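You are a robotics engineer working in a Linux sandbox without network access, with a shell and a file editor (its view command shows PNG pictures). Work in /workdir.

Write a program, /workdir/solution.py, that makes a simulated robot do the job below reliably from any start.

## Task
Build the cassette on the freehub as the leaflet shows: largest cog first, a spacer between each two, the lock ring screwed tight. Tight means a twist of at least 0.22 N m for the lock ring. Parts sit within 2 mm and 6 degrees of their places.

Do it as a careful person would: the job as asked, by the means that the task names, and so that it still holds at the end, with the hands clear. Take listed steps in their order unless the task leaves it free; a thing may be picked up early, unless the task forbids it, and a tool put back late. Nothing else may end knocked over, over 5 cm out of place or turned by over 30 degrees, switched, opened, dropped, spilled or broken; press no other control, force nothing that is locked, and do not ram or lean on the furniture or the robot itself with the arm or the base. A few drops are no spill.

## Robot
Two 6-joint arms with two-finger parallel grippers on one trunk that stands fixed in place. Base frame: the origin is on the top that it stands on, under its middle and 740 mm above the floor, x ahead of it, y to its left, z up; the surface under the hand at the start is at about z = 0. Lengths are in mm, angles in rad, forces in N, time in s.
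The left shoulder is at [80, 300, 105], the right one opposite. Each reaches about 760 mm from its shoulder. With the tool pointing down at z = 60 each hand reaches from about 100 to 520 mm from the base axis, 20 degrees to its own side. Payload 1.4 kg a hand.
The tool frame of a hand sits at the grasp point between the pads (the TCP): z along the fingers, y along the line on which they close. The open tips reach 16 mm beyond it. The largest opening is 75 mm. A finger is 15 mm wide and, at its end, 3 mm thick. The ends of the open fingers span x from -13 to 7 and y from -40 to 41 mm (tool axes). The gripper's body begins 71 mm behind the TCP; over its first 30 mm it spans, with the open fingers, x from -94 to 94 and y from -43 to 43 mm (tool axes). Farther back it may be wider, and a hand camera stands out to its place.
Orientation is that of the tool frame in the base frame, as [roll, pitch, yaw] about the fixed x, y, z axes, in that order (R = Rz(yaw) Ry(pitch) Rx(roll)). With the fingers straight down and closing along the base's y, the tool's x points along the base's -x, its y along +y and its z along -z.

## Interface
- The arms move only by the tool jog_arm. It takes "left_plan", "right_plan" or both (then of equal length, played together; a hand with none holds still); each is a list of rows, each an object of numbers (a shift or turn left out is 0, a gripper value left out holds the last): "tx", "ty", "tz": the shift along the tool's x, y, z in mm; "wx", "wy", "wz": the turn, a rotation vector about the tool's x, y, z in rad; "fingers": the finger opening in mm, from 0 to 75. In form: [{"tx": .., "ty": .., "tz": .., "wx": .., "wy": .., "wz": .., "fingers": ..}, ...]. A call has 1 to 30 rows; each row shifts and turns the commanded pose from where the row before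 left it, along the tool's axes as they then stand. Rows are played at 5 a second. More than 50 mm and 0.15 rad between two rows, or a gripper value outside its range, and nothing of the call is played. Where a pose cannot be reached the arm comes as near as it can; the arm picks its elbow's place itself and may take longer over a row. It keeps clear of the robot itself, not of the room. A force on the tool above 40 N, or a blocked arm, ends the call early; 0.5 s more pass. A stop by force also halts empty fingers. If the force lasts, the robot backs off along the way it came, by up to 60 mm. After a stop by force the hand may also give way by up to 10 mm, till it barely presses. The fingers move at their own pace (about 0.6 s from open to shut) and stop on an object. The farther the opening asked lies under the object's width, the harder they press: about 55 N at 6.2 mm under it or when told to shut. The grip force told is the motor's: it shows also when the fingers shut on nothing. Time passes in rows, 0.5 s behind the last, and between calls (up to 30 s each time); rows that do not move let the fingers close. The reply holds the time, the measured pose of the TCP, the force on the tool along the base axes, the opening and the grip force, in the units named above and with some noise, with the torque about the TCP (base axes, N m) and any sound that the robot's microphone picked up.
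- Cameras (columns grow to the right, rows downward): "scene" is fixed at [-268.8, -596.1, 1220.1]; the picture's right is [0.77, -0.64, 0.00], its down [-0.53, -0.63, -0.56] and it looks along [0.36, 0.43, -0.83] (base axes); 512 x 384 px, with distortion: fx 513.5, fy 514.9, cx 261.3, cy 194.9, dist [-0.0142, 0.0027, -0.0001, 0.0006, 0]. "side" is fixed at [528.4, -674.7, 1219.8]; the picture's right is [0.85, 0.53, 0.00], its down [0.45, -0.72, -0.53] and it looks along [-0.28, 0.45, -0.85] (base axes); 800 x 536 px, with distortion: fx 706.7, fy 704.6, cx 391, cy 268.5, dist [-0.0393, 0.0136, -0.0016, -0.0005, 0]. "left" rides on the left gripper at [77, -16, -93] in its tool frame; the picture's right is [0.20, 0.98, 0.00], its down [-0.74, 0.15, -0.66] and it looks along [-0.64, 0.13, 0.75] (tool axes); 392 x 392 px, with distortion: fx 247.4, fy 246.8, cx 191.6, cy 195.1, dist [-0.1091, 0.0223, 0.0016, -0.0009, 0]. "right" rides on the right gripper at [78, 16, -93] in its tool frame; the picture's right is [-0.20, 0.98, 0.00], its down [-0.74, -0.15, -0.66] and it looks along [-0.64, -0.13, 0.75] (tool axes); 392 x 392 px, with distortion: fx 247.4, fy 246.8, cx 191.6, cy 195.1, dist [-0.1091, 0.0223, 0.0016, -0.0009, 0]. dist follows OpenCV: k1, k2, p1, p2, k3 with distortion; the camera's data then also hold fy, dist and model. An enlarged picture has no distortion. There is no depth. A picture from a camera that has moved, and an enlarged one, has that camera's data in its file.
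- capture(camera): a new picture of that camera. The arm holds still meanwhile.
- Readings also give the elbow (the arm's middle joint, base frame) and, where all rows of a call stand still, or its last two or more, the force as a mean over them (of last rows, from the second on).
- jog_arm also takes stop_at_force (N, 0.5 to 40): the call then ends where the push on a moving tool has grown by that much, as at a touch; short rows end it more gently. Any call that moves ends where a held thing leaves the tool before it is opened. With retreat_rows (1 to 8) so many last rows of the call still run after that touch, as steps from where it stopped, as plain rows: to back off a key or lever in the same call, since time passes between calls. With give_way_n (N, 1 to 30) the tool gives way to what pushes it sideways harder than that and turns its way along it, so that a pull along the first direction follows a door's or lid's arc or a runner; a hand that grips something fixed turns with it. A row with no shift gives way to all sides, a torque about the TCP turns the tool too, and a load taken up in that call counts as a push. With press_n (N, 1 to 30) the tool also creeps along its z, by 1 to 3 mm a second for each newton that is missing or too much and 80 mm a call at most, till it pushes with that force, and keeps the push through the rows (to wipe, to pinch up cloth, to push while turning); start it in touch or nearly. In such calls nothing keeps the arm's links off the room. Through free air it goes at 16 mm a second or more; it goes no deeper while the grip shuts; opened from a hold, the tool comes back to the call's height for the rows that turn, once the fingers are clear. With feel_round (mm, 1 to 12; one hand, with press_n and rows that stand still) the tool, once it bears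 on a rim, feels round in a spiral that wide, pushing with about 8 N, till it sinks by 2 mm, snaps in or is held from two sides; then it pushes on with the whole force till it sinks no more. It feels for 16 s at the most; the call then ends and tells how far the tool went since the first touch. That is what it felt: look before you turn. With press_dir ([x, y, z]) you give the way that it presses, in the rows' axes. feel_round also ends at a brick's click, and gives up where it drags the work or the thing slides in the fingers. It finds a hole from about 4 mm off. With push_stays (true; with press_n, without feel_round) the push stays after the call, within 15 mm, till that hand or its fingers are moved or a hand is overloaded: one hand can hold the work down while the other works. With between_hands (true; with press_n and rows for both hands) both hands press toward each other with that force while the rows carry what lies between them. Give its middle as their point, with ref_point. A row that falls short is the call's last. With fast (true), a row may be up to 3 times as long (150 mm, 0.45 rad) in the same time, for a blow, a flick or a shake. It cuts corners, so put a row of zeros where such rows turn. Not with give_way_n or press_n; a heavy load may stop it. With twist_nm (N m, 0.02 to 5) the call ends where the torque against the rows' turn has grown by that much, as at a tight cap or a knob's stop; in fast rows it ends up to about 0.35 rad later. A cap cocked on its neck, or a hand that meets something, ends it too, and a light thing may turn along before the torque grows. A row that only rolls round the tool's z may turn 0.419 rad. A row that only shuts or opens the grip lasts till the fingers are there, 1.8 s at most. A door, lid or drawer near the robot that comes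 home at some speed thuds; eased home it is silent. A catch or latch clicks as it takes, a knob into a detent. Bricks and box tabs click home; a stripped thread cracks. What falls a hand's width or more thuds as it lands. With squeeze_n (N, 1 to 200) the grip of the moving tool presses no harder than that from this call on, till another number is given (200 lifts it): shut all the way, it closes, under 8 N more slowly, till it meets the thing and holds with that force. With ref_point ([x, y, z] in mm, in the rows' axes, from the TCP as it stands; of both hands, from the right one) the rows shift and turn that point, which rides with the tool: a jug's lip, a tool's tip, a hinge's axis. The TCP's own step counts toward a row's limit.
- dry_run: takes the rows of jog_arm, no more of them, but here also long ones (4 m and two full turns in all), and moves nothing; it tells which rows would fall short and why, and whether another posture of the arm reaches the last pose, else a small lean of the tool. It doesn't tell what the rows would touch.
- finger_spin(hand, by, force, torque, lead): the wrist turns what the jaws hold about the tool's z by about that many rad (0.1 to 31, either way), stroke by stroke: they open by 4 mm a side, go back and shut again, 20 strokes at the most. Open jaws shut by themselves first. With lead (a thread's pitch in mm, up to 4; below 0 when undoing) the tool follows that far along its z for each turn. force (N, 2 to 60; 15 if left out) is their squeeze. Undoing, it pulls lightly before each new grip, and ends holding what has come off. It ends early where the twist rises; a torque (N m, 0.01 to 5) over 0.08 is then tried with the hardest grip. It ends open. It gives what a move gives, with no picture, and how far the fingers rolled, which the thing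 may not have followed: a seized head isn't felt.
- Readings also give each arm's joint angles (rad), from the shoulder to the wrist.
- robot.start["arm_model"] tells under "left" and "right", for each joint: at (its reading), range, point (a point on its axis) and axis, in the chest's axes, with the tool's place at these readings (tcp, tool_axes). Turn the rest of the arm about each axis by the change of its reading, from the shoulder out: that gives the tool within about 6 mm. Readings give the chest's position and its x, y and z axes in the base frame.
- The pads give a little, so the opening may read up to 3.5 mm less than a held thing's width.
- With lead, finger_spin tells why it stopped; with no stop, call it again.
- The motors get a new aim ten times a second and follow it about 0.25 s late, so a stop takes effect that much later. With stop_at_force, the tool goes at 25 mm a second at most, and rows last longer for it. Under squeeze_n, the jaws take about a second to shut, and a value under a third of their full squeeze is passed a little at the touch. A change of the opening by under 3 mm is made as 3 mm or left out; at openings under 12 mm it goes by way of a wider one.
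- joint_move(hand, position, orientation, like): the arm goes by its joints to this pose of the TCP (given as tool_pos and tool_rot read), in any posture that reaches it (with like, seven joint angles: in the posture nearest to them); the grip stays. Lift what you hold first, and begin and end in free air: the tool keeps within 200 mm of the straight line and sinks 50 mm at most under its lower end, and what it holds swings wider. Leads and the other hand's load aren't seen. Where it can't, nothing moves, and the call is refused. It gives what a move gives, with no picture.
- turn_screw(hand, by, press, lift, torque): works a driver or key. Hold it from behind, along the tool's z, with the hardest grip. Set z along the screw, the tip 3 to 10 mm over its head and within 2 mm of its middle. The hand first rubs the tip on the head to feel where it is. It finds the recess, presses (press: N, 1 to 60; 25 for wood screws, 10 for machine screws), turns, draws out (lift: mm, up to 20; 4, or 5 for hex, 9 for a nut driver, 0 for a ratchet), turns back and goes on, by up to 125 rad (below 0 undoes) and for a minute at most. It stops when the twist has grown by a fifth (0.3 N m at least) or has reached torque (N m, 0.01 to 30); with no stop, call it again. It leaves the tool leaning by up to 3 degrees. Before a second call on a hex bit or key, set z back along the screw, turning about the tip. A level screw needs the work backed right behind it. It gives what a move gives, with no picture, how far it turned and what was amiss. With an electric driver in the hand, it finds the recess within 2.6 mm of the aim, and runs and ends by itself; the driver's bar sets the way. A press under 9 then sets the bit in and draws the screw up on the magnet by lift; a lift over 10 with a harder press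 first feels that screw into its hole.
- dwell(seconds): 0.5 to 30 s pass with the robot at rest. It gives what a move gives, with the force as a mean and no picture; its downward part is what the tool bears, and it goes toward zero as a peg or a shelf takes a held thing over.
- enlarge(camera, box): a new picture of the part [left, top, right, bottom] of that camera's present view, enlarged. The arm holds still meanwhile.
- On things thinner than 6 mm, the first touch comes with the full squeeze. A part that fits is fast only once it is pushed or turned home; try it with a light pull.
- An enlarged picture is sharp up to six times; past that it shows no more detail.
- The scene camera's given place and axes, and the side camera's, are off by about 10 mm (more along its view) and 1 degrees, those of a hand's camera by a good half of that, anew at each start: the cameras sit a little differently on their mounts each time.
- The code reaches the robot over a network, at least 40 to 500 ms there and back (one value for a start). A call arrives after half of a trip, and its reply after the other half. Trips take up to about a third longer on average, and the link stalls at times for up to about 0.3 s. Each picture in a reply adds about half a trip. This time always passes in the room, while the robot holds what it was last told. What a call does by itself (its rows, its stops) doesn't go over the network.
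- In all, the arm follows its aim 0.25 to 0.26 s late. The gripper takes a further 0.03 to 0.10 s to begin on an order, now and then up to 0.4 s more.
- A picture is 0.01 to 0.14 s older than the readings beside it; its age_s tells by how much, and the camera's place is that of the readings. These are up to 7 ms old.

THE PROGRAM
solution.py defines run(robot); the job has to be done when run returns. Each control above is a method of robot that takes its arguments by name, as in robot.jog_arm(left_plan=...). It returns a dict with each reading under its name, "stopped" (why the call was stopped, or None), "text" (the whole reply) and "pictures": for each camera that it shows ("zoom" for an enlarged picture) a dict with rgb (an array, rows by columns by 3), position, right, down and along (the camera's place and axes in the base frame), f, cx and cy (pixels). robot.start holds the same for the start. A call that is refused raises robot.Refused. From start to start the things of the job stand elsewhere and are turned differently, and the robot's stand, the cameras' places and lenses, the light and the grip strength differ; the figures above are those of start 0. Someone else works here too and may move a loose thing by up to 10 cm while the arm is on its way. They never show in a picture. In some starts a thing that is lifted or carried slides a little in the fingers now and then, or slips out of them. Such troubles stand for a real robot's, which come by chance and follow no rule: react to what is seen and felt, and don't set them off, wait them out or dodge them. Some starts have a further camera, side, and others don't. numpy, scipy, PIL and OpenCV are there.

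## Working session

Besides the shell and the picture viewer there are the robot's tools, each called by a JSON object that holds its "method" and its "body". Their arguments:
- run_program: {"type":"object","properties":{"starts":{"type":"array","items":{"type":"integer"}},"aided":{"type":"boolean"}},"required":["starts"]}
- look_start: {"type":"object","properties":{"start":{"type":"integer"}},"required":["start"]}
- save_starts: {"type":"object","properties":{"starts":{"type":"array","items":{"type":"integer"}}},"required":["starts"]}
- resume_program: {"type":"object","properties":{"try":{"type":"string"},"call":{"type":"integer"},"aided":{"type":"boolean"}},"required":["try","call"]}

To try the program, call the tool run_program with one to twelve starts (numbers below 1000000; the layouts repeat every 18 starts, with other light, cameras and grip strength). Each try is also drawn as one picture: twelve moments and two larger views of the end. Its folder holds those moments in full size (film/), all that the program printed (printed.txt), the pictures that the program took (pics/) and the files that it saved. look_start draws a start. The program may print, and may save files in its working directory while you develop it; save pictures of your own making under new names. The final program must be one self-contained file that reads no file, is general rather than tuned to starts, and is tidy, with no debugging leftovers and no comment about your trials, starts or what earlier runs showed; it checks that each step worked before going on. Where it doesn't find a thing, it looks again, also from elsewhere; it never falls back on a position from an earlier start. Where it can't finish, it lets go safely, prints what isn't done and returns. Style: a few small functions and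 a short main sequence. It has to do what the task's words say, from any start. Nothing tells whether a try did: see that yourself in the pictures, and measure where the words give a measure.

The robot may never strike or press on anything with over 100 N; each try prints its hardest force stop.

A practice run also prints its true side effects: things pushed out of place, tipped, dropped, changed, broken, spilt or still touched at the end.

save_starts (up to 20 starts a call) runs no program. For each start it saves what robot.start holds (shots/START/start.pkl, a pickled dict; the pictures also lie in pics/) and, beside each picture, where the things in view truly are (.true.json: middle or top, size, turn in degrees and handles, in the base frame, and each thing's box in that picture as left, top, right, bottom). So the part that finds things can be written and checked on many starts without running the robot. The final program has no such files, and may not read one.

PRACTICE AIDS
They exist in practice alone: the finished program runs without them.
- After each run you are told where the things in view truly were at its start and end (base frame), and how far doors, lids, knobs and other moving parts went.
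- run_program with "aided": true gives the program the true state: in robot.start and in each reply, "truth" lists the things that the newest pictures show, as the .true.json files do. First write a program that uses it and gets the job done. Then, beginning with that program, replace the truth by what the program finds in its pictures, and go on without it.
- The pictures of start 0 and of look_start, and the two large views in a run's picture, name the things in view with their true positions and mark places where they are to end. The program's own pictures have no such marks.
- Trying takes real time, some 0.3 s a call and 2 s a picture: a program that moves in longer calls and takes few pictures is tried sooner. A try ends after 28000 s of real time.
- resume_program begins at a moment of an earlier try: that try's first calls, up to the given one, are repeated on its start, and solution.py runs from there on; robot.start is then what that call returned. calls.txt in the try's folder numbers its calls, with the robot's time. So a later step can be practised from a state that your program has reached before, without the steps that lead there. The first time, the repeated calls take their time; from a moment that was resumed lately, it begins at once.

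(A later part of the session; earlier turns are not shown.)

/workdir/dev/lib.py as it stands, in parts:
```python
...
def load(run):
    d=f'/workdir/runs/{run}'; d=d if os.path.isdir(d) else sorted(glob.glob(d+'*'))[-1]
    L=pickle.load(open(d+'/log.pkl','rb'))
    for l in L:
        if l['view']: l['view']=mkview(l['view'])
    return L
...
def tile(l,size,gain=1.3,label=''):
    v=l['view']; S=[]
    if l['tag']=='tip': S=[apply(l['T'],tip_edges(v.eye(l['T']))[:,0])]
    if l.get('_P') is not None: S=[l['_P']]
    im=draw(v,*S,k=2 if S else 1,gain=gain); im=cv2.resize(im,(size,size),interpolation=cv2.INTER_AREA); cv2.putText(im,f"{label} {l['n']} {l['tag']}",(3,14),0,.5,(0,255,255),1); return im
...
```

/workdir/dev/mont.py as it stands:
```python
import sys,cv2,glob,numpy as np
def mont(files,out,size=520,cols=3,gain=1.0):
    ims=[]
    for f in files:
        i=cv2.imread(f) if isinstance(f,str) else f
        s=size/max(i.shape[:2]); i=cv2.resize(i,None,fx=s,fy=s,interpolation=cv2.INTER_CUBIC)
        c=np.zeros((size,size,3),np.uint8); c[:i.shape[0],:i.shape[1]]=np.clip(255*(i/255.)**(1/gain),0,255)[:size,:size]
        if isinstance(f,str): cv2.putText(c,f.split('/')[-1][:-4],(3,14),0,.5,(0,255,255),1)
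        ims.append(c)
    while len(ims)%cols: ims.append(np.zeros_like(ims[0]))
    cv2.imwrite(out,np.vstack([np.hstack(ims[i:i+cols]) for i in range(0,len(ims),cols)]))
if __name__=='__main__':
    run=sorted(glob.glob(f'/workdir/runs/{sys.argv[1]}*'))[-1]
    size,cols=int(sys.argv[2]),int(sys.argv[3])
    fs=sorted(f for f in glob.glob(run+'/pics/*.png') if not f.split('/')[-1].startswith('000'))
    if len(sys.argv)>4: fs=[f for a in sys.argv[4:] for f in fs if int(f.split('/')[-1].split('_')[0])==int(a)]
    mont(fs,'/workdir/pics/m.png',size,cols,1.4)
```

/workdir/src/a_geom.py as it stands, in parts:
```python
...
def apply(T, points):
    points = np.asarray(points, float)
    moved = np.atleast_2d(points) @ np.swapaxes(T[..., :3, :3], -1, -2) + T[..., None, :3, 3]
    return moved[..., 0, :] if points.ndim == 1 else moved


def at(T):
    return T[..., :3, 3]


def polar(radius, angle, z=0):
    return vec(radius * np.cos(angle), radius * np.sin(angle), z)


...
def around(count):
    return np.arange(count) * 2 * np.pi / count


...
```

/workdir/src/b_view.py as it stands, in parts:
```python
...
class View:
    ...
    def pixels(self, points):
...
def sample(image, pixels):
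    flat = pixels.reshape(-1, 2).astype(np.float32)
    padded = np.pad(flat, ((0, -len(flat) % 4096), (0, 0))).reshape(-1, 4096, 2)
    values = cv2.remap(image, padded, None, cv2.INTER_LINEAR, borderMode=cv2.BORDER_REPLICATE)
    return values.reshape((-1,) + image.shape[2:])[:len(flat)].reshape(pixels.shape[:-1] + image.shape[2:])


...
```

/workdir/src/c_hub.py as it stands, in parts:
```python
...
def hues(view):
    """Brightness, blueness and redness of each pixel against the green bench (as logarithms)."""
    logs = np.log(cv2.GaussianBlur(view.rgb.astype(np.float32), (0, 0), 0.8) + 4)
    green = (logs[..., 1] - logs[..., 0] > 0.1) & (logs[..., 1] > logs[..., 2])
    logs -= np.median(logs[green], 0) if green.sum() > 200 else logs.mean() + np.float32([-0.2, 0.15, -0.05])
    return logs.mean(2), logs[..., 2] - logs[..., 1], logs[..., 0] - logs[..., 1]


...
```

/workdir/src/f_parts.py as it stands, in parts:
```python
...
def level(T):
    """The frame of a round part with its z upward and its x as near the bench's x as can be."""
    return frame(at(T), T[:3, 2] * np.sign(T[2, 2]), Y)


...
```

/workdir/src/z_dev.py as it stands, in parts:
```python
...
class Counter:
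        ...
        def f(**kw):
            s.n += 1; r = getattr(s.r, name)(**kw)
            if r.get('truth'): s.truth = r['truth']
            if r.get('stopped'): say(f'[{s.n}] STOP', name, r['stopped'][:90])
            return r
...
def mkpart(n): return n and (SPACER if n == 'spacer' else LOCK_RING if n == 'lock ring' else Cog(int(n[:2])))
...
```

{"method": "run_program", "body": {"starts": [7,9,10,11,12,16], "aided": true}}

```text
start 7: the program ran to its end; ended at 1873 s after 864 calls; force stops 0; side effects: none; picture: runs/026_start7/film.png
truly, at the start (base frame, mm): twenty-eight tooth cog middle [340.0, 293.0, 65.0], turned 90.0 degrees; cog spacer middle [264.0, -207.0, 15.0], turned -91.0 degrees; twenty-four tooth cog middle [340.0, 193.0, 57.0], turned 90.0 degrees; cog spacer middle [272.0, -273.0, 17.0], turned -90.0 degrees; twenty-one tooth cog middle [340.0, 393.0, 50.0], turned 90.0 degrees; cog spacer middle [274.0, -342.0, 15.0], turned -91.0 degrees; eighteen tooth cog middle [339.0, 145.0, 44.0], turned 0.0 degrees; cog spacer middle [360.0, -200.0, 17.0], turned -90.0 degrees; sixteen tooth cog middle [339.0, 245.0, 40.0], turned 0.0 degrees; cog spacer middle [360.0, -275.0, 17.0], turned -90.0 degrees; fourteen tooth cog middle [338.0, 345.0, 36.0], turned 0.0 degrees; lock ring middle [359.0, -340.0, 19.0], turned -92.0 degrees; leaflet middle [526.0, 94.0, 133.0], turned -92.0 degrees; enamel mug middle [630.0, -580.0, 40.0], turned -76.0 degrees; small enamel tin middle [630.0, 580.0, 36.0], turned -110.0 degrees
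truly, at the end (base frame, mm): twenty-eight tooth cog middle [290.0, 0.0, 93.0], turned -171.0 degrees; cog spacer middle [290.0, -1.0, 118.0], turned -131.0 degrees; twenty-four tooth cog middle [291.0, 0.0, 99.0], turned -172.0 degrees; cog spacer middle [290.0, 1.0, 96.0], turned -130.0 degrees; twenty-one tooth cog middle [290.0, 0.0, 104.0], turned -171.0 degrees; cog spacer middle [290.0, 0.0, 112.0], turned -126.0 degrees; eighteen tooth cog middle [290.0, 0.0, 110.0], turned -172.0 degrees; cog spacer middle [290.0, 1.0, 101.0], turned -130.0 degrees; sixteen tooth cog middle [290.0, 0.0, 115.0], turned -172.0 degrees; cog spacer middle [290.0, 0.0, 107.0], turned -130.0 degrees; fourteen tooth cog middle [290.0, 0.0, 121.0], turned -132.0 degrees; lock ring middle [290.0, 0.0, 127.0], turned 9.0 degrees; leaflet middle [526.0, 94.0, 133.0], turned -92.0 degrees; enamel mug middle [630.0, -580.0, 40.0], turned -76.0 degrees; small enamel tin middle [630.0, 580.0, 36.0], turned -110.0 degrees
the right arm: stopped in row 7 (right hand): the held thing left the tool; the commanded pose is now the measured one; trying again
the left hand did not get hold of the 14T cog; trying again
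the left hand did not get hold of the 14T cog; trying again
the left hand did not get hold of the 14T cog; trying again
the left hand did not get hold of the 14T cog; trying again
the left hand did not get hold of the 14T cog; trying again
the left arm: stopped in row 4 (left hand): the held thing left the tool; the commanded pose is now the measured one; trying again
DONE 864 1873.1

start 9: the program ran to its end; ended at 1563 s after 787 calls; force stops 0; side effects: none; picture: runs/026_start9/film.png
truly, at the start (base frame, mm): twenty-eight tooth cog middle [340.0, 343.0, 65.0], turned 90.0 degrees; cog spacer middle [266.0, -163.0, 14.0], turned -87.0 degrees; twenty-four tooth cog middle [340.0, 243.0, 57.0], turned 90.0 degrees; cog spacer middle [266.0, -225.0, 17.0], turned -92.0 degrees; twenty-one tooth cog middle [340.0, 443.0, 50.0], turned 90.0 degrees; cog spacer middle [270.0, -300.0, 17.0], turned -90.0 degrees; eighteen tooth cog middle [339.0, 195.0, 44.0], turned 0.0 degrees; cog spacer middle [360.0, -150.0, 17.0], turned -90.0 degrees; sixteen tooth cog middle [339.0, 295.0, 40.0], turned 0.0 degrees; cog spacer middle [360.0, -225.0, 17.0], turned -90.0 degrees; fourteen tooth cog middle [338.0, 395.0, 36.0], turned 0.0 degrees; lock ring middle [360.0, -300.0, 20.0], turned -90.0 degrees; enamel mug middle [630.0, -530.0, 40.0], turned -76.0 degrees; leaflet middle [591.0, -12.0, 133.0], turned -88.0 degrees; small enamel tin middle [630.0, 630.0, 36.0], turned -110.0 degrees
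truly, at the end (base frame, mm): twenty-eight tooth cog middle [290.0, 50.0, 93.0], turned -171.0 degrees; cog spacer middle [290.0, 50.0, 112.0], turned -121.0 degrees; twenty-four tooth cog middle [289.0, 49.0, 99.0], turned -171.0 degrees; cog spacer middle [290.0, 50.0, 101.0], turned -125.0 degrees; twenty-one tooth cog middle [289.0, 49.0, 104.0], turned -172.0 degrees; cog spacer middle [290.0, 50.0, 118.0], turned -124.0 degrees; eighteen tooth cog middle [290.0, 50.0, 109.0], turned -172.0 degrees; cog spacer middle [290.0, 50.0, 107.0], turned -124.0 degrees; sixteen tooth cog middle [290.0, 50.0, 115.0], turned -174.0 degrees; cog spacer middle [290.0, 50.0, 96.0], turned -122.0 degrees; fourteen tooth cog middle [290.0, 50.0, 121.0], turned -169.0 degrees; lock ring middle [290.0, 50.0, 127.0], turned 16.0 degrees; leaflet middle [591.0, -12.0, 133.0], turned -88.0 degrees; enamel mug middle [630.0, -530.0, 40.0], turned -76.0 degrees
the spacer does not stay in the fingers; trying again
the spacer does not stay in the fingers; trying again
DONE 787 1562.7

start 10: the program ran to its end; ended at 1372 s after 695 calls; force stops 0; side effects: none; picture: runs/026_start10/film.png
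truly, at the start (base frame, mm): twenty-eight tooth cog middle [340.0, 343.0, 65.0], turned 90.0 degrees; cog spacer middle [270.0, -150.0, 17.0], turned -90.0 degrees; twenty-four tooth cog middle [340.0, 243.0, 57.0], turned 90.0 degrees; cog spacer middle [268.0, -215.0, 14.0], turned -92.0 degrees; twenty-one tooth cog middle [340.0, 443.0, 50.0], turned 90.0 degrees; cog spacer middle [277.0, -307.0, 15.0], turned -91.0 degrees; eighteen tooth cog middle [339.0, 195.0, 44.0], turned 0.0 degrees; cog spacer middle [360.0, -150.0, 17.0], turned -90.0 degrees; sixteen tooth cog middle [339.0, 295.0, 40.0], turned 0.0 degrees; cog spacer middle [360.0, -225.0, 17.0], turned -90.0 degrees; fourteen tooth cog middle [338.0, 395.0, 36.0], turned 0.0 degrees; lock ring middle [360.0, -300.0, 20.0], turned -90.0 degrees; leaflet middle [585.0, 53.0, 133.0], turned -92.0 degrees; enamel mug middle [630.0, -530.0, 40.0], turned -76.0 degrees; small enamel tin middle [630.0, 630.0, 36.0], turned -110.0 degrees
truly, at the end (base frame, mm): twenty-eight tooth cog middle [290.0, 50.0, 93.0], turned -170.0 degrees; cog spacer middle [290.0, 50.0, 112.0], turned -126.0 degrees; twenty-four tooth cog middle [289.0, 49.0, 99.0], turned -170.0 degrees; cog spacer middle [289.0, 51.0, 107.0], turned -131.0 degrees; twenty-one tooth cog middle [290.0, 50.0, 104.0], turned -170.0 degrees; cog spacer middle [290.0, 50.0, 118.0], turned 56.0 degrees; eighteen tooth cog middle [289.0, 50.0, 109.0], turned -171.0 degrees; cog spacer middle [290.0, 50.0, 101.0], turned -125.0 degrees; sixteen tooth cog middle [290.0, 50.0, 115.0], turned -173.0 degrees; cog spacer middle [290.0, 50.0, 96.0], turned -125.0 degrees; fourteen tooth cog middle [290.0, 50.0, 121.0], turned -169.0 degrees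; lock ring middle [290.0, 50.0, 127.0], turned 9.0 degrees; leaflet middle [585.0, 53.0, 133.0], turned -92.0 degrees; enamel mug middle [630.0, -530.0, 40.0], turned -76.0 degrees
DONE 695 1371.8

start 11: the program ran to its end; ended at 1482 s after 713 calls; force stops 0; side effects: none; picture: runs/026_start11/film.png
truly, at the start (base frame, mm): twenty-eight tooth cog middle [339.0, 294.0, 65.0], turned 54.0 degrees; cog spacer middle [270.0, -200.0, 17.0], turned -90.0 degrees; twenty-four tooth cog middle [340.0, 193.0, 57.0], turned 90.0 degrees; cog spacer middle [273.0, -275.0, 17.0], turned -84.0 degrees; twenty-one tooth cog middle [340.0, 393.0, 50.0], turned 90.0 degrees; cog spacer middle [270.0, -350.0, 17.0], turned -90.0 degrees; eighteen tooth cog middle [339.0, 145.0, 44.0], turned 0.0 degrees; cog spacer middle [360.0, -200.0, 17.0], turned -90.0 degrees; sixteen tooth cog middle [339.0, 245.0, 40.0], turned 0.0 degrees; cog spacer middle [355.0, -275.0, 17.0], turned -89.0 degrees; fourteen tooth cog middle [338.0, 345.0, 36.0], turned 0.0 degrees; lock ring middle [360.0, -350.0, 20.0], turned -90.0 degrees; leaflet middle [540.0, 11.0, 133.0], turned -82.0 degrees; enamel mug middle [630.0, -580.0, 40.0], turned -76.0 degrees; small enamel tin middle [630.0, 580.0, 36.0], turned -110.0 degrees
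truly, at the end (base frame, mm): twenty-eight tooth cog middle [290.0, 0.0, 93.0], turned -170.0 degrees; cog spacer middle [289.0, 1.0, 112.0], turned -130.0 degrees; twenty-four tooth cog middle [289.0, -1.0, 99.0], turned -170.0 degrees; cog spacer middle [290.0, 0.0, 101.0], turned -123.0 degrees; twenty-one tooth cog middle [290.0, -1.0, 104.0], turned -171.0 degrees; cog spacer middle [290.0, 0.0, 118.0], turned 52.0 degrees; eighteen tooth cog middle [289.0, 0.0, 109.0], turned -171.0 degrees; cog spacer middle [290.0, 0.0, 96.0], turned -128.0 degrees; sixteen tooth cog middle [289.0, 0.0, 115.0], turned -172.0 degrees; cog spacer middle [289.0, 0.0, 107.0], turned -129.0 degrees; fourteen tooth cog middle [289.0, 0.0, 121.0], turned -172.0 degrees; lock ring middle [290.0, 0.0, 127.0], turned 9.0 degrees; leaflet middle [540.0, 11.0, 133.0], turned -82.0 degrees; small enamel tin middle [630.0, 580.0, 36.0], turned -110.0 degrees; enamel mug middle [630.0, -580.0, 40.0], turned -76.0 degrees
DONE 713 1481.7

start 12: the program ran to its end; ended at 1399 s after 721 calls; force stops 0; side effects: none; picture: runs/026_start12/film.png
truly, at the start (base frame, mm): twenty-eight tooth cog middle [340.0, 343.0, 65.0], turned 90.0 degrees; cog spacer middle [270.0, -150.0, 17.0], turned -90.0 degrees; twenty-four tooth cog middle [340.0, 243.0, 57.0], turned 90.0 degrees; cog spacer middle [269.0, -216.0, 15.0], turned -88.0 degrees; twenty-one tooth cog middle [340.0, 443.0, 50.0], turned 90.0 degrees; cog spacer middle [269.0, -288.0, 14.0], turned -87.0 degrees; eighteen tooth cog middle [339.0, 195.0, 44.0], turned 0.0 degrees; cog spacer middle [360.0, -150.0, 17.0], turned -90.0 degrees; sixteen tooth cog middle [339.0, 295.0, 40.0], turned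 0.0 degrees; cog spacer middle [362.0, -224.0, 17.0], turned -87.0 degrees; fourteen tooth cog middle [338.0, 395.0, 36.0], turned 0.0 degrees; lock ring middle [367.0, -291.0, 18.0], turned -90.0 degrees; leaflet middle [527.0, 64.0, 133.0], turned -96.0 degrees; enamel mug middle [630.0, -530.0, 40.0], turned -76.0 degrees; small enamel tin middle [630.0, 630.0, 36.0], turned -110.0 degrees
truly, at the end (base frame, mm): twenty-eight tooth cog middle [289.0, 50.0, 93.0], turned -169.0 degrees; cog spacer middle [290.0, 50.0, 112.0], turned -124.0 degrees; twenty-four tooth cog middle [289.0, 49.0, 99.0], turned -170.0 degrees; cog spacer middle [290.0, 50.0, 96.0], turned 59.0 degrees; twenty-one tooth cog middle [290.0, 49.0, 104.0], turned -170.0 degrees; cog spacer middle [290.0, 50.0, 118.0], turned 57.0 degrees; eighteen tooth cog middle [290.0, 50.0, 109.0], turned -173.0 degrees; cog spacer middle [290.0, 50.0, 107.0], turned -124.0 degrees; sixteen tooth cog middle [289.0, 50.0, 115.0], turned -172.0 degrees; cog spacer middle [290.0, 50.0, 101.0], turned -121.0 degrees; fourteen tooth cog middle [290.0, 50.0, 121.0], turned -168.0 degrees; lock ring middle [290.0, 50.0, 127.0], turned -180.0 degrees; leaflet middle [527.0, 64.0, 133.0], turned -96.0 degrees; enamel mug middle [630.0, -530.0, 40.0], turned -76.0 degrees
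the left camera does not see the 14T cog; trying again
DONE 721 1399.0

start 16: the program ran to its end; ended at 1368 s after 683 calls; force stops 0; side effects: none; picture: runs/026_start16/film.png
truly, at the start (base frame, mm): twenty-eight tooth cog middle [340.0, 343.0, 65.0], turned 90.0 degrees; cog spacer middle [275.0, -159.0, 14.0], turned -93.0 degrees; twenty-four tooth cog middle [340.0, 243.0, 57.0], turned 90.0 degrees; cog spacer middle [270.0, -225.0, 17.0], turned -90.0 degrees; twenty-one tooth cog middle [340.0, 443.0, 50.0], turned 90.0 degrees; cog spacer middle [273.0, -308.0, 17.0], turned -91.0 degrees; eighteen tooth cog middle [339.0, 195.0, 44.0], turned 0.0 degrees; cog spacer middle [357.0, -151.0, 17.0], turned -88.0 degrees; sixteen tooth cog middle [339.0, 295.0, 40.0], turned 0.0 degrees; cog spacer middle [359.0, -227.0, 17.0], turned -86.0 degrees; fourteen tooth cog middle [338.0, 395.0, 36.0], turned 0.0 degrees; lock ring middle [360.0, -300.0, 20.0], turned -90.0 degrees; leaflet middle [563.0, -38.0, 133.0], turned -78.0 degrees; enamel mug middle [630.0, -530.0, 40.0], turned -76.0 degrees; small enamel tin middle [630.0, 630.0, 36.0], turned -110.0 degrees
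truly, at the end (base frame, mm): twenty-eight tooth cog middle [289.0, 50.0, 93.0], turned -170.0 degrees; cog spacer middle [290.0, 50.0, 96.0], turned -127.0 degrees; twenty-four tooth cog middle [289.0, 49.0, 99.0], turned -170.0 degrees; cog spacer middle [290.0, 50.0, 107.0], turned -122.0 degrees; twenty-one tooth cog middle [290.0, 49.0, 104.0], turned -170.0 degrees; cog spacer middle [290.0, 50.0, 118.0], turned 63.0 degrees; eighteen tooth cog middle [289.0, 50.0, 109.0], turned -172.0 degrees; cog spacer middle [290.0, 50.0, 101.0], turned -120.0 degrees; sixteen tooth cog middle [290.0, 49.0, 115.0], turned -172.0 degrees; cog spacer middle [290.0, 50.0, 112.0], turned -119.0 degrees; fourteen tooth cog middle [290.0, 50.0, 121.0], turned -169.0 degrees; lock ring middle [290.0, 50.0, 127.0], turned -37.0 degrees; leaflet middle [563.0, -38.0, 133.0], turned -78.0 degrees; enamel mug middle [630.0, -530.0, 40.0], turned -76.0 degrees
DONE 683 1368.3
```

```bash
cd /workdir; grep -v "tip {\| low {\|stroke" runs/026_start7/dev.txt | grep -B7 -A7 "trouble" | cut -c1-190; echo; grep -v "tip {\| low {\|stroke" runs/026_start9/dev.txt | grep -B12 -A1 "trouble" | cut -c1-150; echo;  grep -v " low {\|stroke" runs/026_start12/dev.txt | grep -B8 -A7 "trouble" | cut -c1-170; grep -c straddled runs/026*/dev.txt
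```

```text
[516] cog {'teeth': 14, 'T': [46.9, 343.2, 39.4, 71.3, 67.9, -66.8], 'share': 0.61}
[516] choice {'cost': 0.03}
[522] shut {'w': 0.9, 'name': '14T cog'}
[527] cog {'teeth': 14, 'T': [-81.9, 4.6, 205.9, 119.8, -63.4, -69.7], 'share': 0.8}
[527] choice {'off': 255.0, 'cost': 0.2, 'way': 258.51}
[534] shut {'w': 1.1, 'name': '14T cog'}
[540] STOP jog_arm stopped in row 7 (right hand): the held thing left the tool; the commanded pose is now the
[541] trouble {'why': 'the right arm: stopped in row 7 (right hand): the held thing left the tool; the commanded pose is now the measured one'}
[547] cog {'teeth': 14, 'T': [-125.8, 11.6, 4.0, -0.3, 0.6, -59.2], 'share': 0.81}
[549] cog {'teeth': 14, 'T': [-124.8, 11.1, 2.5, -0.3, 0.6, -59.1], 'share': 0.67}
[555] down {'tip': [-15.51, -7.16, 0.7], 'F': [0.0, 0.5, 0.2]}
[557] shut {'w': 0.0, 'name': '14T cog'}
[557] trouble {'why': 'the left hand did not get hold of the 14T cog'}
[564] cog {'teeth': 14, 'T': [-121.8, 3.4, 4.6, -0.3, 0.8, -60.9], 'share': 0.81}
[566] cog {'teeth': 14, 'T': [-120.0, 3.7, 2.9, -0.0, 0.6, -60.9], 'share': 0.74}
[574] down {'tip': [-20.23, -5.91, 0.94], 'F': [-0.7, -0.3, 1.3]}
[576] shut {'w': 0.0, 'name': '14T cog'}
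[576] trouble {'why': 'the left hand did not get hold of the 14T cog'}
[583] cog {'teeth': 14, 'T': [-119.0, 0.8, 3.9, -0.3, 0.7, -60.7], 'share': 0.83}
[585] cog {'teeth': 14, 'T': [-117.5, 0.8, 2.7, -0.1, 0.6, -60.8], 'share': 0.73}
[590] down {'tip': [-19.0, -5.75, -0.18], 'F': [-0.2, -0.2, 3.1]}
[592] shut {'w': 0.0, 'name': '14T cog'}
[592] trouble {'why': 'the left hand did not get hold of the 14T cog'}
[599] cog {'teeth': 14, 'T': [-119.0, -0.3, 4.1, -0.4, 0.7, -61.7], 'share': 0.83}
[601] cog {'teeth': 14, 'T': [-117.5, -0.3, 2.9, -0.1, 0.6, -61.7], 'share': 0.74}
[610] down {'tip': [-13.99, -7.31, 5.11], 'F': [-0.3, 0.5, 1.4]}
[612] shut {'w': 0.0, 'name': '14T cog'}
[612] trouble {'why': 'the left hand did not get hold of the 14T cog'}
[619] cog {'teeth': 14, 'T': [-119.4, -0.0, 4.6, -0.3, 0.9, -61.7], 'share': 0.81}
[621] cog {'teeth': 14, 'T': [-117.2, -1.0, 3.1, -0.2, 0.5, -61.7], 'share': 0.71}
[630] down {'tip': [-14.51, -6.61, 2.57], 'F': [-0.6, -0.6, 0.6]}
[632] shut {'w': 0.0, 'name': '14T cog'}
[632] trouble {'why': 'the left hand did not get hold of the 14T cog'}
[639] cog {'teeth': 14, 'T': [-115.6, -4.4, 3.9, -0.3, 0.6, -61.3], 'share': 0.82}
[641] cog {'teeth': 14, 'T': [-114.1, -3.8, 3.5, -0.1, 0.7, -61.2], 'share': 0.72}
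[654] down {'tip': [-21.08, -6.23, 0.9], 'F': [1.3, 0.4, 1.5]}
[656] shut {'w': 10.6, 'name': '14T cog'}
[657] STOP jog_arm stopped in row 4 (left hand): the held thing left the tool; the commanded pose is now the 
[658] trouble {'why': 'the left arm: stopped in row 4 (left hand): the held thing left the tool; the commanded pose is now the measured one'}
[665] cog {'teeth': 14, 'T': [-96.6, -15.6, 4.0, -0.3, 0.7, -50.6], 'share': 0.82}
[667] cog {'teeth': 14, 'T': [-93.9, -15.9, 3.2, -0.1, 0.5, -50.5], 'share': 0.74}
[671] down {'tip': [-18.61, 3.25, -0.05], 'F': [-1.9, 0.5, 5.2]}
[673] shut {'w': 12.5, 'name': '14T cog'}
[677] cog {'teeth': 14, 'T': [-70.9, 29.7, 188.0, -14.4, -29.2, -115.9], 'share': 0.69}
[677] choice {'off': 219.0, 'cost': 0.03, 'way': 262.12}
[682] shut {'w': 1.1, 'name': '14T cog'}

checkpoint cog18 382
[384] ring {'T': [-22.7, -212.7, 9.8, 4.4, -15.2, -1.1], 'score': 0.41, 'share': 0.77}
[384] choice {'way': 270, 'pitch': 18.0, 'cost': 0.56}
[387] ring {'T': [-23.7, -209.6, 11.5, -1.5, -10.0, -0.0], 'score': 0.44, 'share': 0.96}
[391] down {'miss': 0.5, 'off': [-0.31, -0.13, -0.36]}
[393] shut {'w': 46.4, 'name': 'spacer'}
[397] ring {'T': [-23.3, -211.3, 11.5, -0.8, -10.1, -0.1], 'score': 0.42, 'share': 0.92}
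[406] down {'miss': 0.77, 'off': [0.16, -0.07, -0.75]}
[408] shut {'w': 46.4, 'name': 'spacer'}
[411] ring {'T': [-23.6, -210.4, 11.6, -0.8, -10.2, -0.1], 'score': 0.39, 'share': 0.93}
[414] down {'miss': 0.49, 'off': [-0.07, -0.41, 0.25]}
[416] shut {'w': 46.7, 'name': 'spacer'}
[417] trouble {'why': 'the spacer does not stay in the fingers'}
[424] ring {'T': [-23.4, -212.1, 9.4, 0.4, -10.9, -0.0], 'score': 0.4, 'share': 0.76}
[424] choice {'way': 270, 'pitch': 18.0, 'cost': 0.24}
[427] ring {'T': [-23.8, -210.3, 11.4, -0.9, -10.1, -0.1], 'score': 0.38, 'share': 0.96}
[429] down {'miss': 0.95, 'off': [-0.29, -0.15, 0.89]}
[431] shut {'w': 46.4, 'name': 'spacer'}
[435] ring {'T': [-23.0, -211.5, 11.7, -0.9, -10.2, -0.1], 'score': 0.44, 'share': 0.91}
[441] down {'miss': 0.92, 'off': [-0.16, 0.72, -0.55]}
[443] shut {'w': 46.4, 'name': 'spacer'}
[447] ring {'T': [-23.9, -210.5, 11.6, -0.8, -10.2, -0.1], 'score': 0.4, 'share': 0.9}
[453] down {'miss': 0.97, 'off': [-0.13, -0.31, -0.91]}
[455] shut {'w': 46.7, 'name': 'spacer'}
[456] trouble {'why': 'the spacer does not stay in the fingers'}
[463] ring {'T': [-23.0, -212.5, 8.8, -0.6, -13.2, -0.1], 'score': 0.38, 'share': 0.76}

[518] shut {'w': 1.0, 'name': '14T cog'}
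[523] cog {'teeth': 14, 'T': [-81.4, -45.0, 207.8, 120.1, -63.5, -69.0], 'share': 0.82}
[523] choice {'off': 255.0, 'cost': 0.03, 'way': 263.81}
[532] shut {'w': 1.3, 'name': '14T cog'}
[537] tip {'T': [0.2, 0.3, 69.2, 0.0, 0.0, -0.0], 'share': 0.77}
[539] cog {'teeth': 14, 'T': [0.2, -12.3, 167.1, -3.7, -17.8, -169.3], 'share': 0.53}
[542] cog {'teeth': 14, 'T': [1.1, 1.8, 142.6, -6.2, -15.7, -168.7], 'share': 0.41}
[543] cog {'teeth': 14, 'T': [1.3, 1.6, 140.4, -14.3, -10.1, -168.9], 'share': 0.36}
[543] trouble {'why': 'the left camera does not see the 14T cog'}
[548] tip {'T': [-1.2, -1.1, 69.2, 0.0, 0.0, -0.0], 'share': 0.74}
[550] cog {'teeth': 14, 'T': [-0.1, -15.0, 168.3, -3.9, -17.1, -169.7], 'share': 0.57}
[553] cog {'teeth': 14, 'T': [-1.7, 1.8, 142.3, -7.9, -17.2, -168.3], 'share': 0.41}
[554] cog {'teeth': 14, 'T': [-1.9, 1.3, 140.0, 9.1, -6.1, -168.9], 'share': 0.49}
[557] above {'miss': 0.33, 'held': [-3.5, -2.7, 33.8, -97.8, 18.9, 5.5]}
[563] laid {'ok': True, 'tip': [-7.23, -22.92, 129.93], 'F': [-0.2, 0.8, 1.3]}
[566] tip {'T': [0.8, 0.8, 69.9, -0.0, -0.0, -0.0], 'share': 0.7}
runs/026_start10/dev.txt:0
runs/026_start11/dev.txt:0
runs/026_start12/dev.txt:0
runs/026_start16/dev.txt:0
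runs/026_start7/dev.txt:0
runs/026_start9/dev.txt:0
```

```bash
cd /workdir/dev; cat > s5.py <<'EOF'
from lib import *
ims=[]
L=load('026_start7'); ims+=[tile(l,392,1.3,'7') for l in L if l['view'] and l['n'] in (534,557,576,592,656,673)]
L=load('026_start9'); ims+=[tile(l,392,1.3,'9') for l in L if l['view'] and l['n'] in (387,393,416,455)]
ims+=[tile(l,392,1.3,'9') for l in L if l['view'] and l['tag']=='shut' and 460<l['n']<520][:1]
L=load('026_start12'); ims+=[tile(l,392,1.3,'12') for l in L if l['view'] and l['n'] in (539,542,543,554)]
mont(ims,'/workdir/pics/m.png',392,5)
EOF
python3 s5.py; grep -v "tip {\| low {\|stroke" ../runs/026_start9/dev.txt | grep -A22 "^.463" | cut -c1-150; grep "shut.*cog" ../runs/026*/dev.txt | awk '{print $4,$6}' | tr -d "',}" | sort | uniq -c | sort -k3,3 -k2,2n | awk '{printf "%s:%s×%s  ",$3,$2,$1}'
```

```text
[463] ring {'T': [-23.0, -212.5, 8.8, -0.6, -13.2, -0.1], 'score': 0.38, 'share': 0.76}
[463] choice {'way': 270, 'pitch': 18.0, 'cost': 0.38}
[466] ring {'T': [-23.8, -210.0, 11.5, -0.8, -10.1, -0.1], 'score': 0.43, 'share': 0.95}
[470] down {'miss': 0.82, 'off': [-0.13, 0.8, -0.07]}
[472] shut {'w': 41.5, 'name': 'spacer'}
[475] ring {'T': [12.4, 17.4, 160.4, 7.1, -2.7, -32.4], 'score': 0.96, 'share': 0.93}
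[478] ring {'T': [3.2, 4.4, 150.2, 8.2, -5.4, -0.1], 'score': 0.93, 'share': 0.92}
[481] above {'loc': [-0.4, -0.4, 139.5, 9.4, -6.0, 0.7], 'miss': 0.53, 'held': [5.1, -0.3, 12.3, 77.1, -142.2, -14.3]}
[488] seated {'name': 'spacer', 'dz': 0.16, 'share': 0.88}
checkpoint spacer18 489
[491] cog {'teeth': 16, 'T': [48.4, 243.5, 43.4, 71.2, 67.8, -67.0], 'share': 0.66}
[492] cog {'teeth': 16, 'T': [48.2, 243.8, 43.2, 71.3, 67.8, -66.9], 'share': 0.73}
[492] choice {'cost': 0.04}
[503] shut {'w': 1.2, 'name': '16T cog'}
[508] cog {'teeth': 16, 'T': [-78.6, -49.7, 217.6, 123.1, -59.7, -71.3], 'share': 0.8}
[508] choice {'off': 243.0, 'cost': 0.03, 'way': 262.78}
[517] shut {'w': 1.2, 'name': '16T cog'}
[524] cog {'teeth': 16, 'T': [-3.4, -6.9, 166.0, -4.5, -18.5, -168.3], 'share': 0.58}
[529] cog {'teeth': 16, 'T': [2.0, 2.2, 142.7, -2.9, -16.5, -169.1], 'share': 0.54}
[543] above {'miss': 2.9, 'held': [0.4, 0.9, 36.2, -89.5, 13.7, 14.5]}
[549] laid {'ok': True, 'tip': [-4.8, -28.71, 118.04], 'F': [-0.4, -0.5, 1.7]}
[552] seated {'name': '16T cog', 'dz': -0.29, 'share': 0.75}
checkpoint cog16 553
[555] ring {'T': [63.6, -344.6, 27.6, -6.5, -8.5, 0.2], 'score': -0.0, 'share': 0.78}
14T:0.0×5  14T:0.9×2  14T:1.0×3  14T:1.1×2  14T:1.2×4  14T:1.3×1  14T:1.4×1  14T:10.6×1  14T:12.5×1  16T:1.0×4  16T:1.1×2  16T:1.2×5  16T:1.3×1  18T:0.9×1  18T:1.1×1  18T:1.2×5  18T:1.3×3  18T:1.4×2  21T:1.3×1  21T:1.4×6  21T:1.5×3  21T:1.6×2  24T:1.4×3  24T:1.5×4  24T:1.6×3  24T:1.7×2  28T:1.5×1  28T:1.6×3  28T:1.7×7  28T:1.8×1  
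```

View /workdir/pics/m.png

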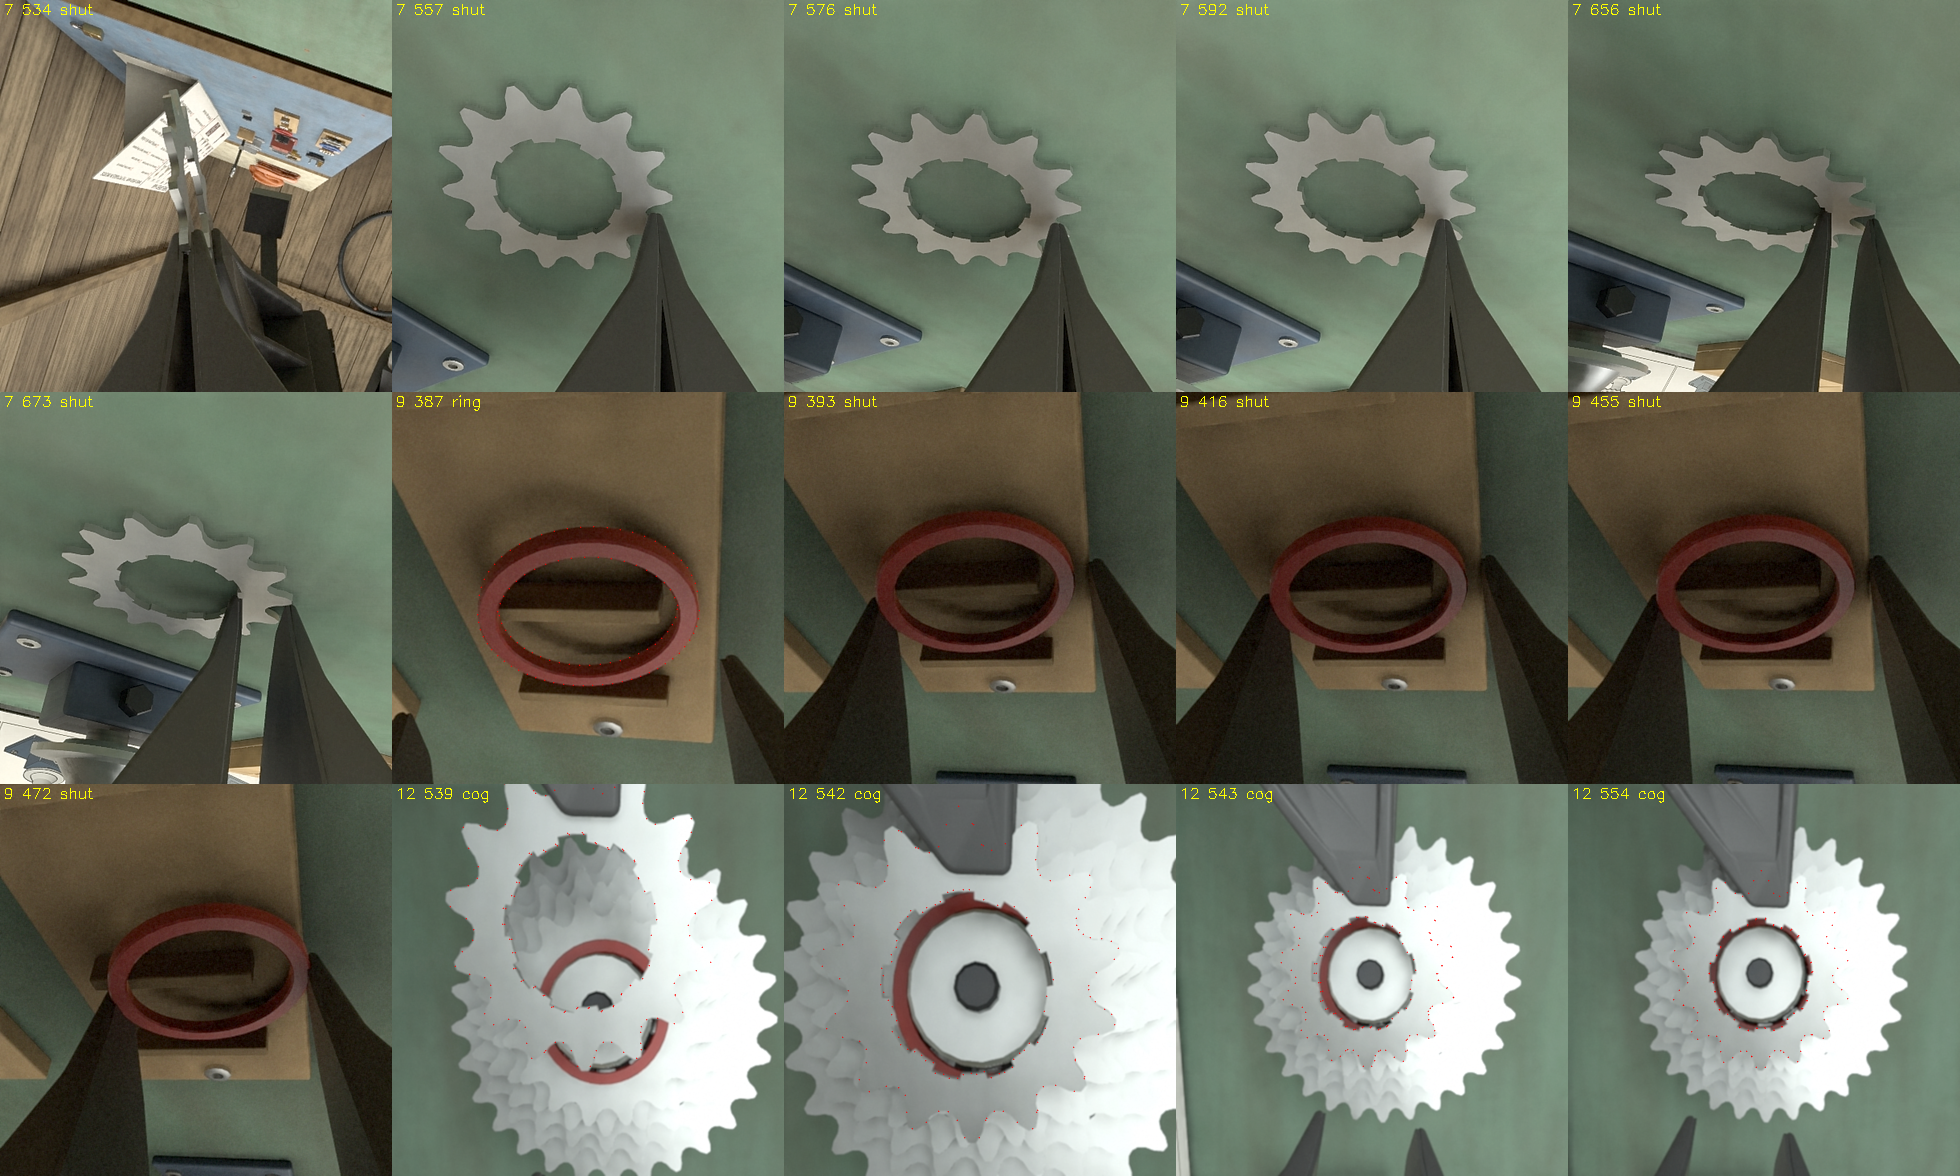

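```bash
cd /workdir/dev; cat > s6.py <<'EOF'
from lib import *
import collections
runs=sys.argv[1:]
runs=[os.path.basename(d) for r in runs for d in sorted(glob.glob(f'/workdir/runs/{r}*'))]
S=collections.defaultdict(list)
for r in runs:
    L=pickle.load(open(f'/workdir/runs/{r}/log.pkl','rb')); prev={}; held=None
    for l in L:
        t=l['tag']
        if t=='cog':
            p=at(l['T']); k='rack' if p[1]>110 and p[2]<80 else 'show' if p[2]>175 else 'hub1' if p[2]>150 else 'hub2' if p[2]>120 else 'other'
            S['cog '+k].append(l['share'])
        if t=='ring':
            p=at(l['T']); S[l['_ring']+(' held' if p[2]>100 else ' bench')].append(l['share']); S[l['_ring']+(' held' if p[2]>100 else ' bench')+' score'].append(l['score'])
        if t=='tip': S['tip'].append(l['share'])
        if t=='hub': S['hub'].append(l['share'])
        if t=='find': S['find'].append(l['score'])
        if t=='seated': S['seated '+l['name'][-3:]].append(l['share']); S['dz'].append(-abs(l.get('dz',0)))
        if t=='above': S['miss'].append(-l['miss'])
        if t=='choice': S['cost'].append(-l['cost'])
    # things that moved before they were taken
    first={}; 
    for l in L:
        for t in l.get('truth') or []:
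            if 'spacer' in t['name']: continue
            c=np.array(t['centre']); f=first.setdefault(t['name'],[c,0,0])
            d=norm(c-f[0])
            if 2.5<d and abs(c[2]-f[0][2])<3 and not f[1]: f[1]=1; print(r,l['n'],t['name'],f[0],c)
for k,v in sorted(S.items()): print(k,len(v),np.sort(v)[:10].round(2),np.median(v).round(2))
EOF
python3 s6.py 024 026
```

```text
cog hub1 51 [0.53 0.54 0.57 0.58 0.59 0.6  0.6  0.61 0.62 0.62] 0.68
cog hub2 53 [0.36 0.41 0.41 0.47 0.49 0.5  0.54 0.56 0.58 0.6 ] 0.73
cog other 14 [0.67 0.71 0.72 0.73 0.74 0.74 0.74 0.81 0.81 0.81] 0.78
cog rack 133 [0.15 0.15 0.15 0.16 0.16 0.16 0.16 0.16 0.17 0.18] 0.68
cog show 51 [0.69 0.7  0.72 0.72 0.72 0.73 0.74 0.74 0.75 0.76] 0.79
cost 145 [-1459.14 -1310.23  -751.83  -565.97  -115.41  -110.38   -70.17   -10.47    -6.81    -5.89] -0.15
dz 108 [-1.26 -0.73 -0.5  -0.48 -0.48 -0.41 -0.4  -0.39 -0.38 -0.38] -0.12
find 9 [3.16 3.19 3.27 3.29 3.41 3.42 3.44 3.57 3.62] 3.41
hub 126 [0.66 0.68 0.68 0.69 0.7  0.7  0.7  0.7  0.7  0.71] 0.8
lock ring bench 16 [0.62 0.63 0.65 0.65 0.65 0.68 0.72 0.76 0.87 0.9 ] 0.82
lock ring bench score 16 [0.44 0.46 0.57 0.64 0.66 0.67 0.68 0.68 0.7  0.7 ] 0.69
lock ring held 16 [0.57 0.6  0.6  0.62 0.63 0.63 0.64 0.64 0.65 0.65] 0.65
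lock ring held score 16 [0.62 0.63 0.63 0.66 0.69 0.7  0.7  0.71 0.72 0.72] 0.71
miss 100 [-5.03 -4.37 -3.26 -2.9  -2.33 -1.69 -1.66 -1.53 -1.46 -1.05] -0.65
seated cer 46 [0.12 0.12 0.12 0.14 0.16 0.6  0.62 0.63 0.66 0.66] 0.75
seated cog 50 [0.6  0.61 0.62 0.63 0.64 0.65 0.66 0.67 0.69 0.69] 0.74
seated ing 12 [0.25 0.26 0.26 0.27 0.28 0.29 0.6  0.64 0.78 0.82] 0.45
spacer bench 119 [0.44 0.48 0.66 0.71 0.76 0.76 0.77 0.77 0.78 0.79] 0.93
spacer bench score 119 [-0.   -0.   -0.    0.29  0.33  0.35  0.38  0.38  0.39  0.4 ] 0.9
spacer held 84 [0.78 0.8  0.81 0.81 0.82 0.82 0.82 0.82 0.83 0.83] 0.91
spacer held score 84 [0.81 0.83 0.83 0.83 0.84 0.84 0.84 0.85 0.86 0.86] 0.91
tip 215 [0.48 0.5  0.51 0.54 0.54 0.54 0.54 0.55 0.55 0.55] 0.69
```

```bash
cd /workdir/dev; cat > s7.py <<'EOF'
from lib import *
runs=[os.path.basename(d) for r in sys.argv[1:] for d in sorted(glob.glob(f'/workdir/runs/{r}*'))]
for r in runs:
    o={'spacer':[], 'lock ring':[]}
    for l in load(r):
        if l['tag']=='ring' and l['share']>.6 and l['score']>.2 and at(l['T'])[2]<50:
            v=l['view']; b,bl,red=hues(v); R=mkpart(l['_ring']); T=level(l['T'])
            on=v.pixels(apply(T,polar((R.radius+R.inner)/2,around(24),R.height/2-.5))); off=v.pixels(apply(T,polar(R.radius+8,around(24),-2)))
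            o[l['_ring']].append([np.median(sample(red,on)),np.percentile(sample(red,off),70),np.median(sample(b,on)),np.median(sample(b,off)), np.median(v.rgb)])
    for k in o:
        if o[k]: print(r,k[:4],'min',np.min(o[k],0),'max',np.max(o[k],0))
EOF
python3 s7.py 021 024 026 2>&1 | tail -32; grep -h "above" ../runs/02[46]*/dev.txt | grep -v "miss': 0\." | cut -c1-120
```

```text
Traceback (most recent call last):
  File "/workdir/dev/s7.py", line 7, in <module>
    v=l['view']; b,bl,red=hues(v); R=mkpart(l['_ring']); T=level(l['T'])
                                            ~^^^^^^^^^
KeyError: '_ring'
[488] above {'loc': [-0.4, -0.6, 135.4, -0.4, 0.2, 0.0], 'miss': 1.46, 'held': [4.0, -0.5, 14.0, 80.6, -136.1, -17.4]}
[852] above {'loc': [0.5, 0.0, 137.9, 0.0, -0.1, -0.0], 'miss': 1.66, 'held': [5.1, -0.1, 16.7, 80.8, -136.1, -18.2]}
[901] above {'miss': 4.37, 'held': [-1.8, 2.2, 33.9, -89.3, 12.7, 13.8]}
[109] above {'miss': 2.33, 'held': [0.4, -0.8, 49.5, -89.6, 13.0, 12.8]}
[454] above {'miss': 1.05, 'held': [-2.4, 1.5, 34.3, -89.2, 14.1, 14.7]}
[588] above {'loc': [0.6, 1.4, 141.2, 0.3, -0.3, -0.2], 'miss': 1.53, 'held': [3.8, 0.1, 14.9, 71.3, -146.9, -10.7]}
[323] above {'loc': [-1.0, -0.8, 137.2, 8.8, -5.8, 0.1], 'miss': 3.26, 'held': [4.1, -0.4, 13.9, 75.8, -141.8, -14.1]}
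[462] above {'miss': 1.02, 'held': [-3.2, 0.4, 33.0, -89.7, 13.2, 14.3]}
[380] above {'miss': 1.69, 'held': [-1.2, 1.5, 35.5, -40.7, 102.0, 102.4]}
[705] above {'miss': 5.03, 'held': [-1.0, 1.1, 35.9, -82.8, 45.2, 45.8]}
[543] above {'miss': 2.9, 'held': [0.4, 0.9, 36.2, -89.5, 13.7, 14.5]}
```

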